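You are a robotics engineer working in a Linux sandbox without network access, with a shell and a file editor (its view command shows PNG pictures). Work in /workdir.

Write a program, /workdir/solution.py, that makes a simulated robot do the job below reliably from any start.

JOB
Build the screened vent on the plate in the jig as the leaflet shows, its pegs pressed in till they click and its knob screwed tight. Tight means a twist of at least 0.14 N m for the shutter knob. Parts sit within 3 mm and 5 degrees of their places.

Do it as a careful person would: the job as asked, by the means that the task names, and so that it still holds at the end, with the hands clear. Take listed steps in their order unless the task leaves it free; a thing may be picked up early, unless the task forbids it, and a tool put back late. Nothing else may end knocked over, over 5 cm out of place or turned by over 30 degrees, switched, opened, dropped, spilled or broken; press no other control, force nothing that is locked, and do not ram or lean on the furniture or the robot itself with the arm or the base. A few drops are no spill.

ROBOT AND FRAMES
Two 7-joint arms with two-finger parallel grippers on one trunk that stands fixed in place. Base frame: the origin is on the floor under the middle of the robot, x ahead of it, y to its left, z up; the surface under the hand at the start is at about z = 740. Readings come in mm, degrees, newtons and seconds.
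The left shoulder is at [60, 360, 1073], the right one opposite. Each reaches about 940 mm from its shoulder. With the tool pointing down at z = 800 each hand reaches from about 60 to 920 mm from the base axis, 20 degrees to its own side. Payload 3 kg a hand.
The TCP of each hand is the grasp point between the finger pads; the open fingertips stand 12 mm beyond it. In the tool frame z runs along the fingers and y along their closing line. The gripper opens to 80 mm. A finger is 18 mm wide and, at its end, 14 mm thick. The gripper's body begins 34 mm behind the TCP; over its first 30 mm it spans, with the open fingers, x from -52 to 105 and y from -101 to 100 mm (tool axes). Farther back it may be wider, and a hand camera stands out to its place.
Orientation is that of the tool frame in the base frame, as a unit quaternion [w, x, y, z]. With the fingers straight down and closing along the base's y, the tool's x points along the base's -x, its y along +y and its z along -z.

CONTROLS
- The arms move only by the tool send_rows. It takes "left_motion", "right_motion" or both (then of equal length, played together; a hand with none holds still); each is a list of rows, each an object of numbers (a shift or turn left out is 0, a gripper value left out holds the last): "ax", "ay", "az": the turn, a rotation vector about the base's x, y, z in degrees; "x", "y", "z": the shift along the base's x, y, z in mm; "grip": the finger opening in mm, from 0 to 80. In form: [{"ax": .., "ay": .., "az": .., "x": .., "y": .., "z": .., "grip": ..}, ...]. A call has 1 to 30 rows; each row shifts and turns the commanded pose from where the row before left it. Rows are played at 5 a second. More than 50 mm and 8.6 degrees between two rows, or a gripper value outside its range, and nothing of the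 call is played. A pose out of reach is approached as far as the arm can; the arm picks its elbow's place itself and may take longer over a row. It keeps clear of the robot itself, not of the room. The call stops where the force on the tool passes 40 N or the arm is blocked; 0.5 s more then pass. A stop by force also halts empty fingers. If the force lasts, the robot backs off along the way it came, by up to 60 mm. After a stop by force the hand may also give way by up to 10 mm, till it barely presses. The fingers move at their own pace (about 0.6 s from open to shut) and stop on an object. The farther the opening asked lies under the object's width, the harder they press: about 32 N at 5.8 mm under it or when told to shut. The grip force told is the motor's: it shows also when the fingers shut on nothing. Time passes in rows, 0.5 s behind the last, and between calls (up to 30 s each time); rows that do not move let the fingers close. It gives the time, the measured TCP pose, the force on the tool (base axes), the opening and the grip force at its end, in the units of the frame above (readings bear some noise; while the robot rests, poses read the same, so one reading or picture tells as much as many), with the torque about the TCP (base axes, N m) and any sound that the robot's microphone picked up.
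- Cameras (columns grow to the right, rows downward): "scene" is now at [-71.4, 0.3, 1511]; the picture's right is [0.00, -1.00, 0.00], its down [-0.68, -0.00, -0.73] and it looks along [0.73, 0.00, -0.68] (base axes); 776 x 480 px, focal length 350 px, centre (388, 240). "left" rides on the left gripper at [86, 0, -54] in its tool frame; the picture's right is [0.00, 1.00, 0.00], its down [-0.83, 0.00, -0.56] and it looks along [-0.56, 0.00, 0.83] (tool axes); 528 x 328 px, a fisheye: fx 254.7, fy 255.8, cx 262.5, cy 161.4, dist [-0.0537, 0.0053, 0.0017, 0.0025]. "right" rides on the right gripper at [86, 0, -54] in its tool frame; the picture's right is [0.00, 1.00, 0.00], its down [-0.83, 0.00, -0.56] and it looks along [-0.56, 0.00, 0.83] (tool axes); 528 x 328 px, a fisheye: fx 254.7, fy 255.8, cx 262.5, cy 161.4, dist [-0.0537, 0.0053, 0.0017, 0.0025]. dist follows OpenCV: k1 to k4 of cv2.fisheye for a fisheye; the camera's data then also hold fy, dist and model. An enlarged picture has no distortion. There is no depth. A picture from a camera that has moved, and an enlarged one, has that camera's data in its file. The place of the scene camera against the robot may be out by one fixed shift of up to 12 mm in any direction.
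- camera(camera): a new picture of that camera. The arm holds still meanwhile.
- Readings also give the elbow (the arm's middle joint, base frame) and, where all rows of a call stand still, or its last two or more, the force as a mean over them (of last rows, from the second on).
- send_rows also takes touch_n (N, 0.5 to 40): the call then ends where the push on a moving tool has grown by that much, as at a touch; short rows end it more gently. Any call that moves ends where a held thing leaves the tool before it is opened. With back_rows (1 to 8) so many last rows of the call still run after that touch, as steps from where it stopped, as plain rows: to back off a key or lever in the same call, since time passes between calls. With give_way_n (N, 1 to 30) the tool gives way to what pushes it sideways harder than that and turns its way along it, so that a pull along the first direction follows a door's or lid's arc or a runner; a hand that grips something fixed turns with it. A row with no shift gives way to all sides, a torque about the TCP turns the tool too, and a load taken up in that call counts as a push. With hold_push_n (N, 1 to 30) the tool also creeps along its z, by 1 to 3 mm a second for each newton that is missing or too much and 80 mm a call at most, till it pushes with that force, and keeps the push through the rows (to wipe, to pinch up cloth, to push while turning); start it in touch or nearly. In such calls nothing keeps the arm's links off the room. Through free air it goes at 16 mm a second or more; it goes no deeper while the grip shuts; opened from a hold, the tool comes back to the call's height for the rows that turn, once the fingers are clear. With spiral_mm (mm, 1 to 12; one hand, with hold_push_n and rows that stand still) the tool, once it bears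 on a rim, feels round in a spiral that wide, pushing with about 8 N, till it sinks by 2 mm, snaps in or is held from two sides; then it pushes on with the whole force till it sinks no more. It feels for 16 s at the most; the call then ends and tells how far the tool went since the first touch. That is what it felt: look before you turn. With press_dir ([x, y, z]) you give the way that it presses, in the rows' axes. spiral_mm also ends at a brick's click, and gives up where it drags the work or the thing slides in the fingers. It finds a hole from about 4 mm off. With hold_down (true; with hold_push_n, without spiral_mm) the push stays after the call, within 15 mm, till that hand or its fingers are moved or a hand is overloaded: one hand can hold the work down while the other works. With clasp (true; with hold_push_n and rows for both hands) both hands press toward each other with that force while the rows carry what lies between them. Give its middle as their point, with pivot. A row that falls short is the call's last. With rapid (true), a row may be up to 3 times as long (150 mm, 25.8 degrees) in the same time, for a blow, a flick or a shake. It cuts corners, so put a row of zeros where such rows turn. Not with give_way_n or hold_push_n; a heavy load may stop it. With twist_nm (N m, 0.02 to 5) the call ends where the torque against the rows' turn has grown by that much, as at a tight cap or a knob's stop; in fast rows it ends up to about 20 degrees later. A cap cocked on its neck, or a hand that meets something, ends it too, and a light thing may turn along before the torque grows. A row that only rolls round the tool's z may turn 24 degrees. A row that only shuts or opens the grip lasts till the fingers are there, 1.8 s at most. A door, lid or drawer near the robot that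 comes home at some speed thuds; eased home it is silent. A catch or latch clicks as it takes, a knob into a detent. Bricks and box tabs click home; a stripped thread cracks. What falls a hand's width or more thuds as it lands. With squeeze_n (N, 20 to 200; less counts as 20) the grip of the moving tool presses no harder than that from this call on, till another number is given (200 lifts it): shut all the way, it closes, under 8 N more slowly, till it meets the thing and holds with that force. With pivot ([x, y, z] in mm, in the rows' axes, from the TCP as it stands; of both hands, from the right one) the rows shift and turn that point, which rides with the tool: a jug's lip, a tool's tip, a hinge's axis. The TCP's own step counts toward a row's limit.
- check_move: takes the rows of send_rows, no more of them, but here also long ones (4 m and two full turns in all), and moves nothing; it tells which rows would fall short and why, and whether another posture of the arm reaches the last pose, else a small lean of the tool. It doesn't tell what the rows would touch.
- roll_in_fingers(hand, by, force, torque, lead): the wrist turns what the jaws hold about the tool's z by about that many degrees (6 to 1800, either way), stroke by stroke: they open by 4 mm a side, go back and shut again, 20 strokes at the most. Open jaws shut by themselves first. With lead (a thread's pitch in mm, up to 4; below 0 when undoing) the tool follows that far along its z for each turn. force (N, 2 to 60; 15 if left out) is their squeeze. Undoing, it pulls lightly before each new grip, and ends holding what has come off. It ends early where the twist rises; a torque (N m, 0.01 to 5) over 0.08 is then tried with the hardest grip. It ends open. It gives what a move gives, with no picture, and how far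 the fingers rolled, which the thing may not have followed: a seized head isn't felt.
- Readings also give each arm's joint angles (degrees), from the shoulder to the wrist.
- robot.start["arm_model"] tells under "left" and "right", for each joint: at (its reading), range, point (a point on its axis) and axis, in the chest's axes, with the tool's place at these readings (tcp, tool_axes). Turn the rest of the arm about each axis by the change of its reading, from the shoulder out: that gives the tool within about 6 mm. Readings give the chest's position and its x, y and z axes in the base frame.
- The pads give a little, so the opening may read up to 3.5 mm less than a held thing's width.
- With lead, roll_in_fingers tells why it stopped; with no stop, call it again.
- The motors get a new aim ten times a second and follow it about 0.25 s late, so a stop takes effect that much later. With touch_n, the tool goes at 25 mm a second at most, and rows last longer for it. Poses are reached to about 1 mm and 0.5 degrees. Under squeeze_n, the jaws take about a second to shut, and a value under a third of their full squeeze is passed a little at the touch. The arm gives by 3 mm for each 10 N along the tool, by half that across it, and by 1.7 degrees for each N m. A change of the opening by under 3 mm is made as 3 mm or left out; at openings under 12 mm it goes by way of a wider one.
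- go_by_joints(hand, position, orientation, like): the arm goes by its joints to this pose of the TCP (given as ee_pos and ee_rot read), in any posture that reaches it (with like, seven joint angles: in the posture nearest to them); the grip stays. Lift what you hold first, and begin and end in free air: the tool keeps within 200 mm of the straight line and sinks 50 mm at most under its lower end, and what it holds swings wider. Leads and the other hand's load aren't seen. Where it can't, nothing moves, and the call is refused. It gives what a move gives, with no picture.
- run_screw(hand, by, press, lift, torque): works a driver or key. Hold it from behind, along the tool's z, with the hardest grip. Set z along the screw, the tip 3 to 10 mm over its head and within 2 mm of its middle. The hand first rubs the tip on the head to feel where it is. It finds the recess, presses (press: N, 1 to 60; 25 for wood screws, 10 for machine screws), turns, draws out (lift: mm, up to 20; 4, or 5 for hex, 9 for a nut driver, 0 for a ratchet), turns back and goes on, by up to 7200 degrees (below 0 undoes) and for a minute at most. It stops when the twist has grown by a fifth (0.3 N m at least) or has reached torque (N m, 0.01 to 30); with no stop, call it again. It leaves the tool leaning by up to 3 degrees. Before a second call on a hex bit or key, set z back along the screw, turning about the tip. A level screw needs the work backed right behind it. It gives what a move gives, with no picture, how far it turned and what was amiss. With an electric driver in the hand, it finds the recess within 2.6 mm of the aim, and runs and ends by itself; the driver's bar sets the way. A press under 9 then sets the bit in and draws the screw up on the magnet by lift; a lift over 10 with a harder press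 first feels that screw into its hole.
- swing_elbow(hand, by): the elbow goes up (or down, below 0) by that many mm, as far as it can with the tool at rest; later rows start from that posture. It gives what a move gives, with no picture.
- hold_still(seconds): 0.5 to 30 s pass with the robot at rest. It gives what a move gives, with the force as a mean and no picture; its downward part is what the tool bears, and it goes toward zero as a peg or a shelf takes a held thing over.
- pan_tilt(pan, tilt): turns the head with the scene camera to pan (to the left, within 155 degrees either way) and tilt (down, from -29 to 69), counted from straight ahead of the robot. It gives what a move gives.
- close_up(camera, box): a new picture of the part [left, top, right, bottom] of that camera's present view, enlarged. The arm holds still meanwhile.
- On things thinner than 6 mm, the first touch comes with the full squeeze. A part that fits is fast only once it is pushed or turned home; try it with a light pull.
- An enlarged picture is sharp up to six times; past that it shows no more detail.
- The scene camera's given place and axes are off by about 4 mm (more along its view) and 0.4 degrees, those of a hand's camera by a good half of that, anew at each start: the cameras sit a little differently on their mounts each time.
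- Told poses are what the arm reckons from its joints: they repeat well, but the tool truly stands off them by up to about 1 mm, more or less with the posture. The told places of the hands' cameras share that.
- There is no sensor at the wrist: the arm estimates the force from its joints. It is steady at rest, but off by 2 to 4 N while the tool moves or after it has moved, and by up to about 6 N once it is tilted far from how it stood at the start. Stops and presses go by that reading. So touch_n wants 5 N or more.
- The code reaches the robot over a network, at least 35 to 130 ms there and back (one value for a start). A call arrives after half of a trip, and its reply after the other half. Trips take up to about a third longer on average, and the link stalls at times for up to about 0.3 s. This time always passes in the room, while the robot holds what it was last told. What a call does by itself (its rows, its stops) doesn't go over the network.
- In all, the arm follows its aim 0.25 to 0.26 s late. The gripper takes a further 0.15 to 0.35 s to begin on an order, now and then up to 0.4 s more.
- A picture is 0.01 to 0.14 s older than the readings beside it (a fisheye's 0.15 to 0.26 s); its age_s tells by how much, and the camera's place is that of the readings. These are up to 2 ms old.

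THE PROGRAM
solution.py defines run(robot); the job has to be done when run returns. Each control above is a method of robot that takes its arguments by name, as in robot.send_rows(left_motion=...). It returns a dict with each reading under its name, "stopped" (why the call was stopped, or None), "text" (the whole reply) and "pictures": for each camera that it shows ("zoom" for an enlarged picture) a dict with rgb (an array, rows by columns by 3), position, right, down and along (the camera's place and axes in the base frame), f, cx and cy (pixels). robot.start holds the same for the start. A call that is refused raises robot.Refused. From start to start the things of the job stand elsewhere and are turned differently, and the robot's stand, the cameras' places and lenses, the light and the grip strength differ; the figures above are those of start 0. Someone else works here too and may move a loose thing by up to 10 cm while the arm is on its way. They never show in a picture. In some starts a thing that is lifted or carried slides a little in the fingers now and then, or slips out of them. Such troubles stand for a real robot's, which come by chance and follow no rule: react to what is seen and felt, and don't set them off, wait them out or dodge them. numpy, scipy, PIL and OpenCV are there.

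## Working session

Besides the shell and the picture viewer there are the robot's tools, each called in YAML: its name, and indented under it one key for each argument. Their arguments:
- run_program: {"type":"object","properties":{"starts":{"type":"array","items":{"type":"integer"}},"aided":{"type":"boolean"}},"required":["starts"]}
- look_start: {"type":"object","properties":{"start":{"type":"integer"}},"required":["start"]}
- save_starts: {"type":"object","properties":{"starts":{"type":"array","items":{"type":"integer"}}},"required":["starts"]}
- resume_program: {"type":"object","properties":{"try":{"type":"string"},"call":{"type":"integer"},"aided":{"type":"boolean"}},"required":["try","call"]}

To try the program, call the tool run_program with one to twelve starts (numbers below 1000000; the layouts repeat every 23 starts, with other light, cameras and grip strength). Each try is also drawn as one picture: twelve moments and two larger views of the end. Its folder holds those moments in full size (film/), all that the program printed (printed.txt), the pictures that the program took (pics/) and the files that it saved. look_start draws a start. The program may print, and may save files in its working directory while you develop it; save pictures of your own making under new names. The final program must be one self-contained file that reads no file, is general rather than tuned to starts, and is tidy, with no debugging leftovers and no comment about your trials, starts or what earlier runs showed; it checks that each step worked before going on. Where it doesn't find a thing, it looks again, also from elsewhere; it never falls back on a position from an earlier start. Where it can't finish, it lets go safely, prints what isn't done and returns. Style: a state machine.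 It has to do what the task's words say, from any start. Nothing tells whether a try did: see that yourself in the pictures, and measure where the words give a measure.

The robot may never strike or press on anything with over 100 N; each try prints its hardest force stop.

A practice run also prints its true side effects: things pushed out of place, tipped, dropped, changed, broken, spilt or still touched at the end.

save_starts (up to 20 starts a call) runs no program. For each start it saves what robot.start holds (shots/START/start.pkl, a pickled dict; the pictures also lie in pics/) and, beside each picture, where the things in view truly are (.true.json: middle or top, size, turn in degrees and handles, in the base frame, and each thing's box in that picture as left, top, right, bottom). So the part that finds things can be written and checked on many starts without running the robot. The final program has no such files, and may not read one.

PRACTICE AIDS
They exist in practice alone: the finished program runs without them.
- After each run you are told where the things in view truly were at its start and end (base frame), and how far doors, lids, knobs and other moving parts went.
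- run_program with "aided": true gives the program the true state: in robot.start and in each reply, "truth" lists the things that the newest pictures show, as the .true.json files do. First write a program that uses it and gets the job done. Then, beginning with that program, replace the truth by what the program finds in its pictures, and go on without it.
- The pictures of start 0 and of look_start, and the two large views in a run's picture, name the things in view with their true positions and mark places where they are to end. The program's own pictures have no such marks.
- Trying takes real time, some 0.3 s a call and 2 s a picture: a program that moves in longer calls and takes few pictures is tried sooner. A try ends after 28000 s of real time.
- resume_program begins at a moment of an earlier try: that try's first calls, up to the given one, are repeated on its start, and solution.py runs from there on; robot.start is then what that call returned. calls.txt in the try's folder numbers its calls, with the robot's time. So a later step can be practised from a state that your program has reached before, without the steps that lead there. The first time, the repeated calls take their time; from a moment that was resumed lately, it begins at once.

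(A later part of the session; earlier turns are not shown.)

```bash
cd /workdir && cat src/a_geometry.py src/b_shapes.py
```

```text
"""Builds the screened vent on the plate in the jig: screen, shutter, two guides, four pegs, knob.

Things are found by fitting their edges in enlarged pictures. Grasps are chosen by reach and clearance.
Lengths are in mm and angles in degrees; a pose is a 4 x 4 matrix.
"""
import itertools
from typing import NamedTuple

import cv2
import numpy as np
from scipy import fft, ndimage
from scipy.spatial.transform import Rotation

# ---------------------------------------------------------------- geometry

X, Y, Z = np.eye(3)


def unit(v):
    return v / np.maximum(np.linalg.norm(v, axis=-1, keepdims=True), 1e-9)


def turn(vector):
    return Rotation.from_rotvec(np.asarray(vector, float), degrees=True).as_matrix()


def turn_vector(rotation):
    return Rotation.from_matrix(rotation).as_rotvec(degrees=True)


def pose(position=(0, 0, 0), rotation=np.eye(3)):
    result = np.eye(4)
    result[:3, :3], result[:3, 3] = rotation, position
    return result


def inverse(t):
    return pose(-t[:3, :3].T @ t[:3, 3], t[:3, :3].T)


def apply(t, points):
    return np.asarray(points, float) @ t[:3, :3].T + t[:3, 3]


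def shifted(t, shift):
    return pose(t[:3, 3] + shift, t[:3, :3])


def turned(t, vector, about):
    """The pose turned by a rotation vector about a point."""
    rotation = turn(vector)
    return pose(about + rotation @ (t[:3, 3] - about), rotation @ t[:3, :3])


def raised(poses, by):
    return pose(Z * by) @ poses


def dot(a, b):
    return np.sum(a * b, -1, keepdims=True)


def heading(v):
    return np.degrees(np.arctan2(v[..., 1], v[..., 0]))


def direction(angle):
    return np.array([np.cos(np.radians(angle)), np.sin(np.radians(angle)), 0.0])


def wrap(angle):
    return (angle + 180) % 360 - 180


def angle_between(a, b):
    return np.degrees(np.arccos(np.clip(unit(a) @ unit(b), -1, 1)))


def least_turn(a, b):
    """The smallest rotation vector that brings direction a to direction b."""
    return unit(np.cross(a, b)) * angle_between(a, b)


def between(a, b, shares, spin=0):
    """Poses on the way from a to b: a turn about the vertical (spin adds whole turns) and a tilt, side by side."""
    x, y, z, w = Rotation.from_matrix(b[:3, :3] @ a[:3, :3].T).as_quat()
    yaw = wrap(2 * np.degrees(np.arctan2(z, w))) + 360 * spin
    tilt = turn_vector(turn(-Z * yaw) @ b[:3, :3] @ a[:3, :3].T)
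    shares = np.reshape(shares, (-1, 1))
    poses = np.tile(np.eye(4), (len(shares), 1, 1))
    poses[:, :3, :3] = turn(shares * Z * yaw) @ turn(shares * tilt) @ a[:3, :3]
    poses[:, :3, 3] = a[:3, 3] + shares * (b[:3, 3] - a[:3, 3])
    return poses


def steps(poses):
    """The shifts and rotation vectors from each pose to the next."""
    poses = np.asarray(poses)
    return np.diff(poses[:, :3, 3], axis=0), turn_vector(poses[1:, :3, :3] @ poses[:-1, :3, :3].transpose(0, 2, 1))


def apart(a, b):
    """Distance and angle between two poses."""
    return tuple(float(np.linalg.norm(step)) for step in steps([a, b]))


class Boxes:
    """Oriented boxes: middles, axes (as columns) and half sizes."""

    def __init__(self, middle, axes, half):
        self.middle, self.axes, self.half = middle, axes, half

    @classmethod
    def spanning(cls, *spans):
        """Upright boxes, each given as (x0, x1, y0, y1, z0, z1)."""
        spans = np.array(spans, float).reshape(-1, 3, 2)
        return cls(spans.mean(2), np.tile(np.eye(3), (len(spans), 1, 1)), np.abs(np.diff(spans)[..., 0]) / 2)

    def __len__(self):
        return len(self.middle)

    def __getitem__(self, which):
        return Boxes(self.middle[which], self.axes[which], self.half[which])

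    def __add__(self, other):
        return Boxes(*(np.concatenate(pair) for pair in
                       ((self.middle, other.middle), (self.axes, other.axes), (self.half, other.half))))

    def at(self, t):
        return Boxes(apply(t, self.middle), t[:3, :3] @ self.axes, self.half)

    def grown(self, by):
        return Boxes(self.middle, self.axes, self.half + by)

    def corners(self):
        signs = np.array(list(itertools.product((-1, 1), repeat=3)))
        return self.middle[:, None] + np.einsum("bij,bkj->bki", self.axes, signs * self.half[:, None])

    def local(self, points):
        return np.einsum("pbi,bij->pbj", np.reshape(points, (-1, 1, 3)) - self.middle, self.axes)

    def distance(self, points):
        """Distance of every point from every box."""
        return np.linalg.norm(np.maximum(np.abs(self.local(points)) - self.half, 0), axis=2)

    def hide(self, points, eye):
        """Which of the points lie behind a box as seen from the eye."""
        start = self.local(points)
        way = self.local(eye) - start
        way[np.abs(way) < 1e-9] = 1e-9
        a, b = (-self.half - start) / way, (self.half - start) / way
        enter, leave = np.minimum(a, b).max(2), np.maximum(a, b).min(2)
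        return ((enter < leave) & (leave > 0) & (enter < 1)).any(1)

    def clearance(self, poses, others, horizon=30.0):
        """For each pose of these boxes, their least separation from the others, at most the horizon."""
        poses = np.reshape(poses, (-1, 4, 4))
        middle = (np.einsum("kij,bj->kbi", poses[:, :3, :3], self.middle) + poses[:, None, :3, 3]).reshape(-1, 3)
        axes = (poses[:, None, :3, :3] @ self.axes).reshape(-1, 3, 3)
        half = np.tile(self.half, (len(poses), 1))
        extent = np.einsum("bij,bj->bi", np.abs(axes), half)
        other_extent = np.einsum("bij,bj->bi", np.abs(others.axes), others.half)
        rough = (np.abs(middle[:, None] - others.middle) - extent[:, None] - other_extent).max(2)
        mine, theirs = np.nonzero(rough < horizon)
        a, b = axes[mine].transpose(0, 2, 1), others.axes[theirs].transpose(0, 2, 1)
        tests = unit(np.concatenate([a, b, np.cross(a[:, :, None], b[:, None]).reshape(-1, 9, 3)], 1))
        gap = (np.abs(tests @ (middle[mine] - others.middle[theirs])[..., None])
               - np.abs(tests @ axes[mine]) @ half[mine, :, None]
               - np.abs(tests @ others.axes[theirs]) @ others.half[theirs, :, None])[..., 0]
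        gap[np.linalg.norm(tests, axis=2) < 0.5] = -np.inf
        least = np.full(len(poses), horizon)
        np.minimum.at(least, mine // len(self), gap.max(1))
        return least


NOTHING = Boxes.spanning()


# ---------------------------------------------------------------- shapes


def line(a, b, spacing=3.0):
    """Points along an edge, with its direction."""
    a, b = np.array(a, float), np.array(b, float)
    count = max(2, int(np.linalg.norm(b - a) / spacing))
    points = a + (b - a) * ((np.arange(count) + 0.5) / count)[:, None]
    return np.hstack([points, np.tile(unit(b - a), (count, 1))])


def rectangle(x0, x1, y0, y1, z, spacing=3.0):
    corners = [(x0, y0, z), (x1, y0, z), (x1, y1, z), (x0, y1, z)]
    return np.vstack([line(corners[i - 1], corners[i], spacing) for i in range(4)])


def ring(x, y, z, radius, count=16):
    angles = np.arange(count) * 2 * np.pi / count
    c, s, zero = np.cos(angles), np.sin(angles), np.zeros(count)
    return np.stack([x + radius * c, y + radius * s, z + zero, -s, c, zero], 1)


def block(x0, x1, y0, y1, z0, z1, spacing=3.0):
    return np.vstack([rectangle(x0, x1, y0, y1, z, spacing) for z in (z0, z1)]
                     + [line((x, y, z0), (x, y, z1), spacing) for x in (x0, x1) for y in (y0, y1)])


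class Shape:
    """A rigid thing: the boxes that hold it, its edges, and the (z, radius) profile of a turned part of it."""

    def __init__(self, name, boxes, edges=(), profile=(), screens=None):
        self.name, self.boxes = name, boxes
        self.edges = np.vstack([np.zeros((0, 6)), *edges])
        self.profile = np.reshape(profile, (-1, 2)).astype(float)
        self.screens = (boxes if screens is None else screens).grown(-0.15)
        self.radius = np.linalg.norm(boxes.corners(), axis=2).max()

    def outline(self, eye):
        """The points and directions of the edges that show from an eye in the shape's own frame."""
        edges = np.vstack([self.edges, *self._turned_edges(eye)])
        hidden = self.screens.hide(edges[:, :3], eye)
        if len(self.profile):
            rays = edges[:, None, :3] + unit(eye - edges[:, :3])[:, None] * np.geomspace(0.7, 45, 22)[:, None]
            radius = np.interp(rays[..., 2], *self.profile.T, left=0, right=0)
            hidden |= (np.hypot(rays[..., 0], rays[..., 1]) < radius - 0.12).any(1)
        return edges[~hidden, :3], edges[~hidden, 3:]

    def _turned_edges(self, eye):
        """The rings that are sharp or lie on the silhouette, and the silhouette's lines between them."""
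        normals = np.vstack([(-1, 0), unit(np.diff(self.profile, axis=0))[:, ::-1] * [-1, 1], (1, 0)])
        for (z, radius), below, above in zip(self.profile, normals, normals[1:]):
            edge = ring(0, 0, z, radius, int(radius * 4) + 4)
            sight = np.column_stack([np.full(len(edge), eye[2] - z), edge[:, :2] @ eye[:2] / radius - radius])
            yield edge[((sight @ below) * (sight @ above) < 0) | (below @ above < 0.5)]
        for (z0, r0), (z1, r1) in zip(self.profile, self.profile[1:]):
            cosine = (r0 + (r1 - r0) / (z1 - z0) * (eye[2] - z0)) / max(np.hypot(*eye[:2]), 1e-6)
            if abs(cosine) < 1 and z1 - z0 > 1:
                for side in (-1, 1):
                    out = direction(heading(eye) + side * np.degrees(np.arccos(cosine)))
                    yield line(out * r0 + Z * z0, out * r1 + Z * z1, 1.2)


SIDES = (-1, 1)
SLOTS = (-57.5, -23.7, 23.7, 57.5)
HOLE_X, HOLE_Y = 43.0, 85.0
SCREEN_THICK, SHUTTER_THICK, STUD_HIGH, GUIDE_THICK = 5.0, 11.0, 11.0, 18.0
GUIDE_HOLE = 3.5
PEG_HEAD, PEG_LONG = 12.0, 42.0
KNOB_HIGH, KNOB_WAIST = 37.0, 28.0

# The jig's frame lies in the middle of the plate's top, x across the plate and away from the robot.
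PLATE_HIGH = 28.0
POSTS = [span for a in SIDES for b in SIDES for span in
         ((a * 57.8, a * 70, b * 70, b * 122.3, -16, 10), (a * 29.5, a * 70, b * 110.3, b * 122.3, -16, 10))]
JIG = Shape(
    "jig",
    Boxes.spanning((-88, 88, -140, 140, -PLATE_HIGH, -16), (-57.5, 57.5, -110, 110, -16, 0), *POSTS),
    [rectangle(-57.5, 57.5, -110, 110, 0), rectangle(-88, 88, -140, 140, -16, 6),
     rectangle(-23.6, 23.6, -75.6, 75.6, 0)]
    + [ring(a * HOLE_X, b * HOLE_Y, 0, 4.1) for a in SIDES for b in SIDES]
    + [rectangle(-17.8, 17.8, y - 7.8, y + 7.8, -5.5) for y in SLOTS],
    screens=Boxes.spanning((-88, 88, -140, 140, -PLATE_HIGH, -16), *POSTS,
                           *[(a * 23.6, a * 57.5, -110, 110, -16, 0) for a in SIDES],
                           *[(-57.5, 57.5, b * 75.6, b * 110, -16, 0) for b in SIDES]))

# The other frames lie in the middle of the thing's underside, x along its length.
RACK = Shape("rack", Boxes.spanning((-85, 85, -14, 14, 0, 28), (-100, 100, -14, 14, 0, 6)),
             [rectangle(-85, 85, -14, 14, 28), rectangle(-100, 100, -14, 14, 6)]
             + [ring(x, 0, 28, 4.6, 10) for x in (-67.5, -22.5, 22.5, 67.5)])
STAND = Shape("stand", Boxes.spanning((-80, 80, -45, 45, 0, 5), *[(-72, 72, a * 24, a * 36, 5, 14) for a in SIDES]),
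              [rectangle(-80, 80, -45, 45, 5)] + [rectangle(-72, 72, a * 24, a * 36, 14, 6) for a in SIDES])
LEAFLET_LEAN = pose(rotation=turn(Y * 26))
LEAFLET = Shape("leaflet", Boxes.spanning((-8, 8, -212, 212, 0, 300)).at(LEAFLET_LEAN),
                [line(*apply(LEAFLET_LEAN, [(0, y0, z0), (0, y1, z1)]), 5) for y0, z0, y1, z1 in
                 [(-202, 0, 202, 0), (-194, 7, 194, 7), (-194, 136, 194, 136)]
                 + [(y, 7, y, 136) for y in (-202, -194, -97, 0, 97, 194, 202)]], screens=NOTHING)
SCREEN = Shape("screen", Boxes.spanning((-75, 75, -23, 23, 0, SCREEN_THICK)),
               [block(-75, 75, -23, 23, 0, SCREEN_THICK), rectangle(-70, 70, -18, 18, SCREEN_THICK)])
SHUTTER = Shape("shutter",
                Boxes.spanning((-85, 85, -27, 27, 0, SHUTTER_THICK),
                               (-3, 3, -3, 3, SHUTTER_THICK, SHUTTER_THICK + STUD_HIGH)),
                [block(-85, 85, -27, 27, 0, SHUTTER_THICK)]
                + [rectangle(x - 8, x + 8, -18, 18, SHUTTER_THICK) for x in SLOTS])
GUIDE = Shape("guide", Boxes.spanning((-110, 110, -18, 18, 0, GUIDE_THICK)),
              [rectangle(-110, 110, -18, 18, GUIDE_THICK), line((-110, 18, 0), (110, 18, 0)),
               line((-102, -18, 11.3), (102, -18, 11.3))]
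              + [line((x, y, 0), (x, y, GUIDE_THICK)) for x in (-110, 110) for y in (-18, 18)]
              + [line((x, -18, 0), (x, 18, 0)) for x in (-110, 110)]
              + [ring(a * HOLE_Y, GUIDE_HOLE, GUIDE_THICK, 4.5, 24) for a in SIDES])
KNOB = Shape("knob", Boxes.spanning((-11, 11, -11, 11, 0, 18), (-15.5, 15.5, -15.5, 15.5, 18, KNOB_HIGH)),
             profile=[(0, 11), (17, 10), (22.5, 15.5), (33.5, 15.5), (KNOB_HIGH, 11)], screens=NOTHING)

# A peg's frame lies in the middle of its head, z pointing away from its tip.
PEG_TIP = PEG_LONG - PEG_HEAD / 2
PEG = Shape("peg", Boxes.spanning((-8, 8, -8, 8, -6, 6), (-4, 4, -4, 4, -PEG_TIP, -6)),
            profile=[(-PEG_TIP, 2.6), (1.6 - PEG_TIP, 4), (-6.01, 4), (-6, 8), (3.6, 8), (6, 5.6)], screens=NOTHING)


# The hand's shapes are given in the tool frame.
CAMERA_MOUNT = pose((85.6, 0, -55), turn(Y * -34.23) @ np.column_stack([Y, -X, Z]))
PALM = Boxes.spanning((-20, 20, -102, 102, -50, -34), (-31, 31, -104, 104, -125, -50), (-53, -28, -18, 18, -85, -44))
WRIST = Boxes.spanning((-50, 50, -85, 85, -190, -113), (-70, 70, -70, 70, -290, -190))
CAMERA_BODY = (Boxes.spanning((-15, 15, -14, 14, -27, 0)).at(CAMERA_MOUNT)
               + Boxes.spanning((20, 80, -6, 6, -98, -68)))


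def finger_boxes(gap):
    steps = ((8.8, 0, 14, -6.4, 9), (6, 0, 14, 9, 11.5), (10, 7, 20, -15, -6.4), (10.5, 10, 25.5, -36, -15))
    return Boxes.spanning(*[(-wide, wide, side * (gap / 2 + y0), side * (gap / 2 + y1), z0, z1)
                            for wide, y0, y1, z0, z1 in steps for side in SIDES])


def hand_boxes(gap):
    return finger_boxes(gap) + PALM + WRIST + CAMERA_BODY


def finger_shape(gap):
    """The edges of the fingertips, in the frame of the hand's camera."""
    ends = np.array([((8.75, 0.5, -6.3), (8.75, 7.3, -6.3)), ((-8.75, 0.5, -6.3), (-8.75, 7.3, -6.3)),
                     ((7.7, 8.22, -6.3), (-7.7, 8.22, -6.3)), ((8.7, 9.2, -5.8), (8.7, 9.2, 6.7)),
                     ((8.2, 0.5, 9.1), (8.2, 12, 9.1)), ((8.7, 14.04, -5.8), (8.7, 14.04, 6.7))]) + Y * gap / 2
    seen = inverse(CAMERA_MOUNT)
    return Shape("fingers", finger_boxes(gap).at(seen),
                 [line(*apply(seen, pair * [1, side, 1]), 0.5) for pair in ends for side in SIDES], screens=NOTHING)
```

```bash
cd /workdir && cat src/c_vision.py
```

```text
# ---------------------------------------------------------------- vision


def sample(image, uv):
    """The picture's values at the points uv; zero outside it."""
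    uv = (uv - 0.5).astype(np.float32)
    return cv2.remap(image, uv[..., 0], uv[..., 1], cv2.INTER_LINEAR)


def edge_field(shade):
    """Per pixel: the strength of the sharp edge there, how sure it is, and its doubled normal angle."""
    def slopes(blur):
        smooth = cv2.GaussianBlur(shade, (0, 0), blur)
        return cv2.Sobel(smooth, -1, 1, 0, ksize=1, scale=0.5), cv2.Sobel(smooth, -1, 0, 1, ksize=1, scale=0.5)

    fx, fy, cx, cy = np.array([*slopes(1.1), *slopes(4.0)]) / (cv2.GaussianBlur(shade, (0, 0), 5.0) + 24)
    hx, hy = fx - cx, fy - cy
    xx, yy, xy = (fx * hx).mean(2), (fy * hy).mean(2), (fx * hy + fy * hx).mean(2)
    strength = np.sqrt(np.maximum(xx + yy, 0))
    noise = 3.0 * np.percentile(strength[strength > 0], 40) + 0.002 if strength.any() else 1.0
    size = np.hypot(xx - yy, xy) + 1e-12
    return np.dstack([strength, strength ** 2 / (strength ** 2 + noise ** 2), (xx - yy) / size, xy / size]
                     ).astype(np.float32)


class View:
    """An enlarged picture, its camera's pose, and the boxes of the robot that stand in it."""

    def __init__(self, picture, camera, blockers=NOTHING, tool=None):
        self.shade = picture["rgb"].astype(np.float32)
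        self.f, self.centre = picture["f"], np.array([picture["cx"], picture["cy"]])
        self.size = np.array(self.shade.shape[1::-1])
        self.camera, self.blockers, self.tool = camera, blockers, tool
        self.field = edge_field(self.shade)

    @property
    def eye(self):
        return self.camera[:3, 3]

    def project(self, points):
        local = (points - self.eye) @ self.camera[:3, :3]
        return self.centre + self.f * local[..., :2] / np.maximum(local[..., 2:], 1e-3)

    def shows(self, points, blockers=NOTHING):
        uv = self.project(points)
        return ((uv > 4) & (uv < self.size - 4)).all(1) & ~(self.blockers + blockers).hide(points, self.eye)

    def outline(self, shape, t, blockers):
        """The shape's edge points that show, with their directions."""
        points, ways = shape.outline(apply(inverse(t), self.eye))
        points, ways = apply(t, points), ways @ t[:3, :3].T
        shown = self.shows(points, blockers)
        return points[shown], ways[shown]

    def edges_near(self, points, ways, middle, reach, keep=4):
        """For each edge point, the nearest picture edges along its normal and how a small motion shifts it.

        Gives their offsets (px), their weights, the offset's change with a shift and a turn about the middle,
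        and the normals.
        """
        uv = self.project(points)
        along = unit(self.project(points + 0.2 * ways) - uv)
        normal = along[:, ::-1] * [-1, 1]
        local = (points - self.eye) @ self.camera[:3, :3]
        slope = np.column_stack([normal, -(normal * local[:, :2]).sum(1) / local[:, 2]]) * self.f / local[:, 2:]
        slope = slope @ self.camera[:3, :3].T
        change = np.hstack([slope, np.radians(np.cross(points - middle, slope))])
        steps = np.arange(-reach - 1, reach + 1.1)
        across = uv[:, None] + steps[:, None] * normal[:, None]
        field = np.mean([sample(self.field, across + side * along[:, None]) for side in (-1.5, 0, 1.5)], 0)
        match = (field[..., 2] * (normal[:, :1] ** 2 - normal[:, 1:] ** 2)
                 + field[..., 3] * 2 * normal[:, :1] * normal[:, 1:])
        before, here, after = field[:, :-2, 0], field[:, 1:-1, 0], field[:, 2:, 0]
        weight = ((here > before) & (here >= after)) * (field[..., 1] * np.maximum(match, 0) ** 3)[:, 1:-1]
        offset = steps[1:-1] + np.clip(0.5 * (before - after) / np.minimum(before - 2 * here + after, -1e-9), -1, 1)
        best = np.argsort(-weight, 1)[:, :keep]
        return np.take_along_axis(offset, best, 1), np.take_along_axis(weight, best, 1), change, normal


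class Fit(NamedTuple):
    """A fitted pose, the share of the edges found (over all their directions), and how many points showed."""
    pose: np.ndarray
    score: float = 0.0
    count: int = 0


def fit(shape, start, views, blockers=NOTHING, freedom=(5, 5, 5, 5, 5, 5), reach=3.0, axes=np.eye(3)):
    """Moves the shape from the start until its edges lie on those in the views.

    Freedom is how far it is expected to move along and about the axes, reach how far off an edge may lie.
    """
    t, moved = start, np.zeros(6)
    both = np.kron(np.eye(2), axes)
    prior = both / np.square(np.maximum(freedom, 1e-3)) @ both.T
    for share in (1.0, 0.45, 0.2, 0.0):
        found = []
        for view in views:
            points, ways = view.outline(shape, t, blockers)
            if len(points):
                scale = view.f / np.mean((points - view.eye) @ view.camera[:3, 2])
                span = max(share * reach * scale, 2.5)
                found.append((*view.edges_near(points, ways, t[:3, 3], int(min(span, 60)) + 2),
                              np.full(len(points), span)))
        if not found:
            return Fit(start)
        offset, weight, change, normals, span = (np.concatenate(part) for part in zip(*found))
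        step = np.zeros(6)
        for narrowing in np.geomspace(0.55, 0.3, 6):
            width = (span * narrowing)[:, None]
            near = weight * np.exp(-0.5 * ((offset - (change @ step)[:, None]) / width) ** 2)
            belief = near / (near.sum(1, keepdims=True) + 0.15) / (2 * width ** 2)
            stiffness = change.T @ (change * belief.sum(1)[:, None]) + prior
            step = np.linalg.solve(stiffness, change.T @ (belief * offset).sum(1) - prior @ moved)
        t, moved = shifted(turned(t, step[3:], t[:3, 3]), step[:3]), moved + step
    hit = (weight * np.exp(-0.5 * ((offset - (change @ step)[:, None]) / 1.2) ** 2)).max(1)
    share = np.linalg.det(normals.T * hit @ normals) / np.linalg.det(normals.T @ normals + 3 * np.eye(2))
    return Fit(t, np.sqrt(max(share, 0)), len(hit))


def detect(shape, view, poses, middle, half, height, cell, blockers=NOTHING, count=4):
    """Slides the shape, in each of the given poses, over a level area; gives the best places with their scores."""
    fine = max(1, int(round(cell * view.f / np.linalg.norm(np.append(middle[:2], height) - view.eye))))
    cells = (2 * (np.array(half) + shape.radius) / cell).astype(int)
    corner = middle[:2] - cells * cell / 2

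    def grid(split):
        gx, gy = np.meshgrid(*(corner[i] + (np.arange(cells[i] * split) + 0.5) * cell / split for i in (0, 1)))
        return np.dstack([gx, gy, np.full_like(gx, height)])

    uv = view.project(grid(fine))
    level = cv2.remap(view.shade, *(uv - 0.5).astype(np.float32).transpose(2, 0, 1), cv2.INTER_LINEAR,
                      borderMode=cv2.BORDER_REPLICATE)
    edges = edge_field(level)
    edges = cv2.resize(edges[..., 2:] * edges[..., 1:2], tuple(cells), interpolation=cv2.INTER_AREA)
    edges = cv2.GaussianBlur(edges, (0, 0), 0.7)
    mask = np.ones(view.shade.shape[:2], np.uint8)
    for corners in (view.blockers + blockers).grown(0.8).corners():
        outline = np.clip(view.project(corners), -8000, 8000).astype(np.int32)
        cv2.fillConvexPoly(mask, cv2.convexHull(outline), 0)
    edges *= sample(mask, view.project(grid(1)))[..., None]
    size = [fft.next_fast_len(n) for n in edges.shape[:2]]
    spectrum = fft.fft2(edges[..., 0] + 1j * edges[..., 1], size)

    best, which = np.zeros(size), np.zeros(size, int)
    for index, t in enumerate(poses):
        t = shifted(t, np.append(middle[:2], 0))
        points, ways = shape.outline(apply(inverse(t), view.eye))
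        ends = apply(t, np.stack([points, points + 0.2 * ways])) - view.eye
        ends = (view.eye + ends * (height - view.eye[2]) / ends[..., 2:])[..., :2]
        way = unit(ends[1] - ends[0])
        column, row = np.round((ends[0] - middle[:2]) / cell).astype(int).T
        stencil = np.zeros(size, np.complex64)
        np.add.at(stencil, (row % size[0], column % size[1]), -(way[:, 0] + 1j * way[:, 1]) ** 2 / len(way))
        score = fft.ifft2(spectrum * fft.fft2(stencil).conj()).real
        which[score > best] = index
        best = np.maximum(best, score)

    rows, columns = np.nonzero((best == ndimage.maximum_filter(best, int(10 / cell) | 1)) & (best > 0))
    places = corner + (np.column_stack([columns, rows]) + 0.5) * cell
    inside = np.nonzero((np.abs(places - middle[:2]) <= half).all(1))[0]
    inside = inside[np.argsort(-best[rows[inside], columns[inside]])[:count]]
    return [(best[rows[i], columns[i]], shifted(poses[which[rows[i], columns[i]]], np.append(places[i], 0)))
            for i in inside]



def best_of(fits):
    return max(fits, key=lambda found: found.score)
```

```bash
cd /workdir && cat src/d_arms.py
```

```text
# ---------------------------------------------------------------- arms


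class Trouble(Exception):
    """A step that did not work."""


SHOULDER = np.array([60, 360, 1073.0])
UPPER_ARM, FOREARM, FOREARM_KINK, WRIST_BACK, WRIST_ASIDE = 326.6, 392.8, 12.1, 207.0, 88.0
LONGEST_STRETCH = 714.0
DOWN = np.diag([-1.0, 1.0, -1.0])
PICTURE_SIZES = {"scene": (776, 480), "left": (528, 328), "right": (528, 328)}


def leaning(yaw, lean=0.0, toward=0.0):
    """A tool that points down, turned by the yaw, with its tip then leaned toward a heading."""
    return turn(np.cross(direction(toward), Z) * lean) @ turn(Z * yaw) @ DOWN


def camera_pose(picture):
    axes = np.column_stack([picture["right"], picture["down"], picture["along"]])
    return pose(picture["position"], Rotation.from_matrix(axes).as_matrix())


class Link:
    """The robot, with its newest readings."""

    def __init__(self, robot):
        self.robot, self.readings, self.lenses = robot, robot.start, robot.start["pictures"]

    def call(self, control, **arguments):
        try:
            self.readings = getattr(self.robot, control)(**arguments)
        except self.robot.Refused as refusal:
            raise Trouble(f"{control} was refused: {refusal}") from refusal
        return self.readings

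    def zoom(self, name, camera, points):
        """An enlarged picture that takes in the points, from the camera at the given pose."""
        lens, size = self.lenses[name], np.array(PICTURE_SIZES[name])
        local = apply(inverse(camera), points)
        if "dist" in lens:
            angle = np.arctan2(np.hypot(local[:, :1], local[:, 1:2]), local[:, 2:])
            uv = unit(local[:, :2]) * angle * (1 + lens["dist"][0] * angle ** 2 + lens["dist"][1] * angle ** 4)
        else:
            uv = local[:, :2] / np.maximum(local[:, 2:], 1)
        uv = uv * lens["f"] + [lens["cx"], lens["cy"]]
        box = np.concatenate([np.clip(uv.min(0), 0, size - 40), np.clip(uv.max(0), 40, size)])
        try:
            return self.robot.close_up(camera=name, box=[int(edge) for edge in box])["pictures"]["zoom"]
        except self.robot.Refused as refusal:
            raise Trouble(f"no picture: {refusal}") from refusal


class Hand:
    """One arm with its gripper and camera."""

    def __init__(self, link, side):
        self.link, self.side, self.sign = link, side, 1 if side == "left" else -1
        self.shoulder = SHOULDER * [1, self.sign, 1]
        self.home = pose((380, 540 * self.sign, 980), DOWN)
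        self.aim, self.first_joints = self.tool, self.reading("joint angles")
        self.camera_error = np.eye(4)
        self.part, self.grasp = None, None

    def reading(self, name):
        return np.array(self.link.readings[f"{self.side}_{name}"], float)

    @property
    def tool(self):
        return pose(self.reading("ee_pos"), Rotation.from_quat(np.roll(self.reading("ee_rot"), -1)).as_matrix())

    @property
    def gap(self):
        return float(self.reading("finger_gap"))

    @property
    def load(self):
        """The boxes of what the hand holds, in the tool frame."""
        return self.part.shape.boxes.at(inverse(self.grasp)) if self.part else NOTHING

    def outward(self, point):
        return heading(point - self.shoulder)

    def posture(self, tools):
        """With the elbow up: shoulder-to-wrist distance, the wrist's bend, its sideways part, and its roll."""
        tools = np.reshape(tools, (-1, 4, 4))
        along = tools[:, :3, 2]
        flange = tools[:, :3, 3] - WRIST_BACK * along - self.shoulder
        out = unit(flange * [1, 1, 0])
        ahead = unit(out - (along - Z) * dot(out, along) / np.maximum(1 - along[:, 2:], 1e-3))
        across, offset = np.cross(along, ahead), ahead
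        for _ in range(3):
            wrist = flange - WRIST_ASIDE * offset
            stretch = np.linalg.norm(wrist, axis=1, keepdims=True)
            line_of_arm = wrist / stretch
            cosine = (FOREARM ** 2 + stretch ** 2 - UPPER_ARM ** 2) / (2 * FOREARM * stretch)
            dip = np.arccos(np.clip(cosine, -1, 1)) + np.radians(FOREARM_KINK)
            forearm = line_of_arm * np.cos(dip) - unit(Z - line_of_arm * line_of_arm[:, 2:]) * np.sin(dip)
            bend, aside = dot(forearm, ahead), dot(forearm, across)
            offset = unit(ahead * (np.maximum(bend, 0) + 0.15) + across * aside)
        roll = self.sign * heading(np.einsum("kji,kj->ki", tools[:, :3, :3], -offset))
        return stretch[:, 0], bend[:, 0], aside[:, 0], wrap(roll + 45) - 45

    def strain(self, tools):
        """How awkward each pose is for the arm: 0 is easy, infinite is out of reach."""
        stretch, bend, aside, roll = self.posture(tools)
        possible = ((stretch < LONGEST_STRETCH) & (stretch > 250) & (np.abs(roll + 45) < 152)
                    & ((bend > 0.05) | (self.sign * aside > 0.08)))
        cost = (np.maximum(stretch - 700, 0) / 10) ** 2 + (np.maximum(np.abs(roll + 45) - 130, 0) / 20) ** 2
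        return np.where(possible, cost + 4 * np.maximum(-bend, 0), np.inf)

    def play(self, rows, **options):
        """Sends rows; gives the reason if they were stopped."""
        for first in range(0, len(rows), 30):
            reply = self.link.call("send_rows", **{f"{self.side}_motion": rows[first:first + 30]}, **options)
            if reply["stopped"]:
                self.aim = self.tool
                return reply["stopped"]
        return None

    def follow(self, path, pace=30.0, turn_pace=7.5, rest=0, **options):
        """Moves through closely spaced poses, easing in and out; the paces are per row."""
        path = np.array([self.aim, *path])
        shifts, turns = (np.linalg.norm(step, axis=1) for step in steps(path))
        clock = np.append(0, np.cumsum(np.maximum(shifts / pace, turns / turn_pace) + 1e-9))
        count = int(np.ceil(clock[-1])) + 2
        speeds = np.minimum(np.minimum(np.arange(count), np.arange(count)[::-1]) * 0.4 + 0.3, 1)
        places = np.interp(np.cumsum(speeds) / speeds.sum() * clock[-1], clock, np.arange(len(path)))
        firsts = np.minimum(places.astype(int), len(path) - 2)
        poses = [between(path[i], path[i + 1], place - i)[0] for i, place in zip(firsts, places)]
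        rows = [dict(zip(("x", "y", "z", "ax", "ay", "az"), map(float, step)))
                for step in np.hstack(steps([self.aim, *poses]))]
        self.aim = path[-1]
        return self.play(rows + [{}] * rest, **options)

    def move(self, target, pace=30.0, **options):
        return self.follow([target], pace, **options)

    def shift(self, start, target, pace, **options):
        """Moves the tool, which was found to stand at the start, by what it lacks of the target."""
        return self.move(target @ inverse(start) @ self.aim, pace, rest=1, **options)

    def correct(self, target, pace, **options):
        return self.shift(self.tool, target, pace, **options)

    def route(self, target, obstacles):
        """The lowest and straightest way to the target that keeps within reach and clear of the obstacles."""
        boxes, shares, ways = hand_boxes(self.gap) + self.load, np.linspace(0, 1, 31), []
        for rise, pull, spin in itertools.product((0, 20, 45, 80, 130), (0, 60, 150), (0, -1, 1)):
            across = between(raised(self.aim, rise), raised(target, rise), shares, spin)
            inward = unit((self.shoulder - across[:, :3, 3]) * [1, 1, 0])
            across[:, :3, 3] += inward * pull * np.sin(np.pi * shares)[:, None]
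            if np.abs(np.diff(self.posture(across)[3])).max() > 150:
                continue
            faults = (np.isinf(self.strain(across[1:-1])).sum()
                      + 3 * (12 - boxes.clearance(across, obstacles, 12).min()))
            ways.append((faults, [*across, target]))
            if not faults:
                break
        faults, way = min(ways, key=lambda entry: entry[0], default=(np.inf, None))
        if faults > 30:
            raise Trouble("there is no free way")
        return way

    def travel(self, target, obstacles):
        stopped = self.follow(self.route(target, obstacles), 22 if self.part else 45, rest=1)
        distance, angle = apart(self.tool, target)
        if stopped or distance > 5 or angle > 3:
            self.aim = self.tool
            raise Trouble(stopped or f"the {self.side} hand fell short by {distance:.0f} mm")

    def grip(self, opening, **options):
        return self.play([{"grip": float(np.clip(opening, 0, 80))}], **options)

    def look(self, points):
        """An enlarged view of the points."""
        picture = self.link.zoom(self.side, self.tool @ CAMERA_MOUNT @ self.camera_error, points)
        told = camera_pose(picture)
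        tool = told @ inverse(CAMERA_MOUNT)
        return View(picture, told @ self.camera_error, (finger_boxes(self.gap).grown(0.7) + PALM).at(tool), tool)

    def calibrate(self):
        """Finds how the camera sits on its mount from where it sees the fingertips."""
        self.camera_error = np.eye(4)
        fingers, freedom = finger_shape(self.gap), (3, 3, 4, 0.25, 0.25, 0.25)
        corners = [Boxes.spanning((-11, 11, side * (self.gap / 2 - 4), side * (self.gap / 2 + 20), -10, 14)).corners()
                   for side in SIDES]
        pictures = [self.link.zoom(self.side, CAMERA_MOUNT, box[0]) for box in corners]
        views = [View(picture, np.eye(4)) for picture in pictures]
        best = best_of(fit(fingers, pose(guess), views, freedom=freedom, reach=1.5)
                       for guess in itertools.product((-3, 0, 3), (-3, 0, 3), (-5, 0, 5)))
        best = fit(fingers, best.pose, views, freedom=freedom, reach=0.8)
        if best.score > 0.45:
            self.camera_error = inverse(best.pose)
        return best.score > 0.45
```

```bash
cd /workdir && cat src/e_bench.py
```

```text
# ---------------------------------------------------------------- what stands on the bench

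TABLE_HEIGHT = 740.0
TABLE = Boxes.spanning((250, 1400, -900, 900, 640, TABLE_HEIGHT))
HEADROOM = Boxes.spanning((250, 1400, -900, 900, 640, TABLE_HEIGHT + 28))
WORK_MIDDLE, WORK_HALF = np.array([700, 0, TABLE_HEIGHT]), np.array([310, 580])


class Habit(NamedTuple):
    """How a shape lies: its heights and tilt, the yaws that look different, and the least score of a true fit."""
    heights: tuple
    tilt: float
    yaws: range
    least_score: float


HABITS = {
    JIG: Habit((PLATE_HIGH,), 0, range(-90, 90, 3), 0.5),
    RACK: Habit((0,), 0, range(0, 180, 3), 0.35),
    STAND: Habit((0,), 0, range(0, 180, 3), 0.3),
    LEAFLET: Habit((0,), 0, range(-30, 31, 3), 0.2),
    SCREEN: Habit((0, 14), 0, range(0, 180, 3), 0.55),
    SHUTTER: Habit((0, 10), 0, range(0, 180, 3), 0.42),
    GUIDE: Habit((0,), 0, range(0, 180, 3), 0.33),
    KNOB: Habit((0,), 0, range(1), 0.5),
    PEG: Habit((8,), 82, range(0, 360, 10), 0.36),
}


def lying(shape, place, yaw):
    """The pose of a shape that lies on the table."""
    habit = HABITS[shape]
    return pose((*place[:2], TABLE_HEIGHT + habit.heights[0]), turn(Z * yaw) @ turn(Y * habit.tilt))


def square(middle, half):
    return middle + np.array([(a * half, b * half, 0) for a in SIDES for b in SIDES])


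def spot(shape, view, middle, half, cell, blockers, count):
    """The likeliest poses of a shape that lies within an area."""
    habit, found = HABITS[shape], []
    for height in habit.heights:
        poses = [raised(lying(shape, (0, 0), yaw), height - habit.heights[0]) for yaw in habit.yaws]
        level = apply(poses[0], shape.boxes.middle[0])[2] if shape is not LEAFLET else TABLE_HEIGHT + 50
        found += detect(shape, view, poses, middle, half, level, cell, blockers, count)
    return sorted(found, key=lambda entry: -entry[0])[:count]


def settle(shape, start, views, blockers):
    """Fits a shape that lies level or leans on something, whichever way round."""
    level = pose(start[:3, 3], lying(shape, (0, 0), heading(start[:3, 1]) - 90)[:3, :3])
    levels = [level, turned(level, Z * 180, level[:3, 3])] if shape is GUIDE else [level]
    flat = best_of(fit(shape, t, views, blockers, (5, 5, 3, 0, 0, 5)) for t in levels)
    if shape in (JIG, RACK, STAND):
        return flat
    pitches, rolls = ((-20, 0, 10), (0,)) if shape is PEG else ((-7, 0, 7), (-6, 0, 6))
    starts = [turned(flat.pose, flat.pose[:3, :3] @ (roll, pitch, 0), flat.pose[:3, 3])
              for pitch in pitches for roll in rolls]
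    leaning_fit = best_of(fit(shape, t, views, blockers) for t in [start, *starts])
    return flat if flat.score > leaning_fit.score - 0.04 else leaning_fit


class Thing:
    """A shape at a pose. Until it has been seen from close by, the pose is rough."""

    def __init__(self, shape, t):
        self.shape, self.pose, self.rough, self.built_in = shape, t, True, False

    @property
    def boxes(self):
        return self.shape.boxes.at(self.pose)

    @property
    def corners(self):
        return self.boxes.corners().reshape(-1, 3)

    @property
    def middle(self):
        return self.corners.mean(0)

    def put(self, t):
        """Takes the pose; a turned part's frame is spun so that its y axis is level."""
        level = np.cross(Z, t[:3, 2])
        if len(self.shape.profile) and np.linalg.norm(level) > 0.2:
            t = pose(t[:3, 3], np.column_stack([np.cross(unit(level), t[:3, 2]), unit(level), t[:3, 2]]))
        self.pose = t


class Bench:
    """The things on the bench, and the looking that finds them."""

    def __init__(self, link):
        self.link, self.things = link, []
        self.hands = [Hand(link, "left"), Hand(link, "right")]
        self.scene_camera = camera_pose(link.lenses["scene"])
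        self.scene_shift = np.zeros(3)

    def all(self, shape):
        return [thing for thing in self.things if thing.shape is shape]

    def boxes(self, *without, rough=True):
        held = [hand.part for hand in self.hands]
        return sum((thing.boxes for thing in self.things
                    if thing not in without and thing not in held and (rough or not thing.rough)), NOTHING)

    def blockers(self, *without):
        return self.boxes(*without, rough=False)

    def park(self, hand):
        if apart(hand.aim, hand.home)[0] > 20:
            hand.travel(hand.home, self.boxes() + HEADROOM)

    def travel(self, hand, target):
        """Brings a hand to a pose over the bench, with the other one out of the way."""
        self.park(next(other for other in self.hands if other is not hand))
        hand.travel(target, self.boxes() + HEADROOM)

    def nearest_hand(self, point):
        return min(self.hands, key=lambda hand: np.linalg.norm(point - hand.shoulder))

    def look_down(self, point, half, aside=0.0):
        """A view from above of a square about the point; aside swings the camera sideways about it."""
        hand = self.nearest_hand(point)
        distance, toward = max(190.0, 2.1 * half), hand.outward(point)
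        first_lean = np.clip((np.linalg.norm((point - hand.shoulder)[:2]) - 500) / 10, 0, 30)
        for lean, slant in itertools.product((first_lean, 38), (22, 12, 2)):
            rotation = leaning(toward + 180 + 20 * hand.sign, lean, toward)
            eye = point - distance * rotation @ turn(-Y * slant) @ Z + aside * hand.sign * direction(toward + 90)
            target = pose(eye - rotation @ CAMERA_MOUNT[:3, 3], rotation)
            if np.isfinite(hand.strain(target)[0]):
                break
        if hand.gap < 70:
            hand.grip(80)
        self.travel(hand, target)
        return hand.look(square(point, half))

    def recognise(self, thing, view, half):
        """The best fit of the thing within some distance of where it was."""
        shape, blockers = thing.shape, self.blockers(thing)
        cell = 1.0 if len(shape.profile) else 2.0
        starts = [t for _, t in spot(shape, view, thing.pose[:3, 3], (half, half), cell, blockers, 3)]
        return best_of(settle(shape, t, [view], blockers) for t in [thing.pose, *starts])

    def measure(self, thing):
        """Looks at a thing from two sides, where it was last seen; tells whether it is there."""
        half, least = thing.shape.radius + 15, HABITS[thing.shape].least_score
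        first = self.look_down(thing.middle, half)
        found = self.recognise(thing, first, 25)
        if found.score < least:
            return False
        second = self.look_down(Thing(thing.shape, found.pose).middle, half, aside=90)
        found = settle(thing.shape, found.pose, [first, second], self.blockers(thing))
        if found.score < 0.8 * least:
            return False
        thing.put(found.pose)
        thing.rough = False
        level = lying(thing.shape, thing.pose[:3, 3], heading(thing.pose[:3, 1]) - 90)
        if np.all(np.less(apart(level, thing.pose), (2.8, 0.5))):
            thing.pose = level
        return True

    def adopt(self, shape, t):
        """Checks a guess from close by, and keeps the thing if it is there."""
        thing = Thing(shape, t)
        if any(np.linalg.norm(other.middle - thing.middle) < 14 for other in self.all(shape)):
            return False
        if self.measure(thing) and all(np.linalg.norm(other.middle - thing.middle) > 8 for other in self.all(shape)):
            self.things.append(thing)
            return True
        return False

    def scene_view(self, middle, half):
        for hand in self.hands:
            self.park(hand)
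        corners = middle + np.array([(a * half[0], b * half[1], 0) for a in SIDES for b in SIDES])
        picture = self.link.zoom("scene", shifted(self.scene_camera, self.scene_shift), corners)
        return View(picture, shifted(camera_pose(picture), self.scene_shift))

    def guesses(self, shape, views, count):
        """Likely poses of a shape in the scene camera's views, given with the areas that they cover; best first."""
        small, blockers, found = len(shape.profile) > 0, self.boxes(), []
        tilt = 4 if shape in (SHUTTER, PEG) else 0
        for view, middle, half in views:
            for score, t in spot(shape, view, middle, half, 1.5 if small else 3.0, blockers, 4):
                better = fit(shape, t, [view], blockers, (6, 6, 0, tilt, tilt, 5), 2.5 if small else 6)
                found.append((score * better.score, better.pose))
        return [t for _, t in sorted(found, key=lambda entry: -entry[0])[:count]]

    def overview(self):
        return [(self.scene_view(WORK_MIDDLE, WORK_HALF), WORK_MIDDLE, WORK_HALF)]

    def tiles(self):
        half = WORK_HALF / (2, 4)
        middles = [WORK_MIDDLE + (a * half[0], b * half[1], 0) for a in SIDES for b in (-3, -1, 1, 3)]
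        return [(self.scene_view(middle, half + 20), middle, half + 5) for middle in middles]

    def sweep(self, shape, wanted, around):
        """Searches the bench with the hands' cameras, outward from a point."""
        places = [np.array([x, y, TABLE_HEIGHT + 10]) for x in (430, 590, 750, 910) for y in range(-510, 511, 170)]
        for place in sorted(places, key=lambda place: np.linalg.norm(place - around)):
            if len(self.all(shape)) >= wanted:
                return
            view, blockers = self.look_down(place, 75 + shape.radius), self.blockers()
            for _, t in spot(shape, view, place, (90, 90), 1.2 if len(shape.profile) else 2.5, blockers, 3):
                found = settle(shape, t, [view], blockers)
                if found.score > HABITS[shape].least_score and len(self.all(shape)) < wanted:
                    self.adopt(shape, found.pose)

    def search(self, shape, wanted, around, views=None):
        """Looks for things of a shape until the wanted number is known: first with the head, then with the hands."""
        if len(self.all(shape)) < wanted:
            views = views or (self.tiles() if len(shape.profile) else self.overview())
            for t in self.guesses(shape, views, wanted - len(self.all(shape)) + 2):
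                if len(self.all(shape)) < wanted:
                    self.adopt(shape, t)
        self.sweep(shape, wanted, around)
        return len(self.all(shape)) >= wanted

    def locate(self, thing):
        """Measures a thing anew, and searches for it if it is no longer where it was."""
        if self.measure(thing):
            return
        place = self.things.index(thing)
        self.things.remove(thing)
        if not self.search(thing.shape, len(self.all(thing.shape)) + 1, thing.middle):
            raise Trouble(f"a {thing.shape.name} was not found")
        thing.pose = self.things.pop().pose
        self.things.insert(place, thing)

    def survey(self):
        """Finds the fixtures and the parts."""
        self.things, self.scene_shift = [], np.zeros(3)
        views = self.overview()
        for shape in (JIG, RACK, SCREEN, SHUTTER, GUIDE, GUIDE, STAND):
            self.things += [Thing(shape, t) for t in self.guesses(shape, views, 1)]
        jig, rough_place = self.things[0], self.things[0].pose[:3, 3]
        behind = [(views[0][0], rough_place + 160 * X, (110, 220))]
        self.things += [Thing(LEAFLET, t) for t in self.guesses(LEAFLET, behind, 1)]
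        if not self.measure(jig):
            raise Trouble("the jig was not found")
        self.scene_shift = (jig.pose[:3, 3] - rough_place) * [1, 1, 0]
        for thing in self.things[1:]:
            thing.pose = shifted(thing.pose, self.scene_shift)
        for thing in sorted(self.things[1:], key=lambda thing: (thing.shape is STAND, thing.middle[1])):
            if thing.shape is not LEAFLET and not self.measure(thing) and thing.shape not in (RACK, STAND):
                self.things.remove(thing)
        views = self.tiles()
        self.search(KNOB, 1, jig.middle, views)
        self.search(PEG, 4, jig.middle - 80 * X, views)
```

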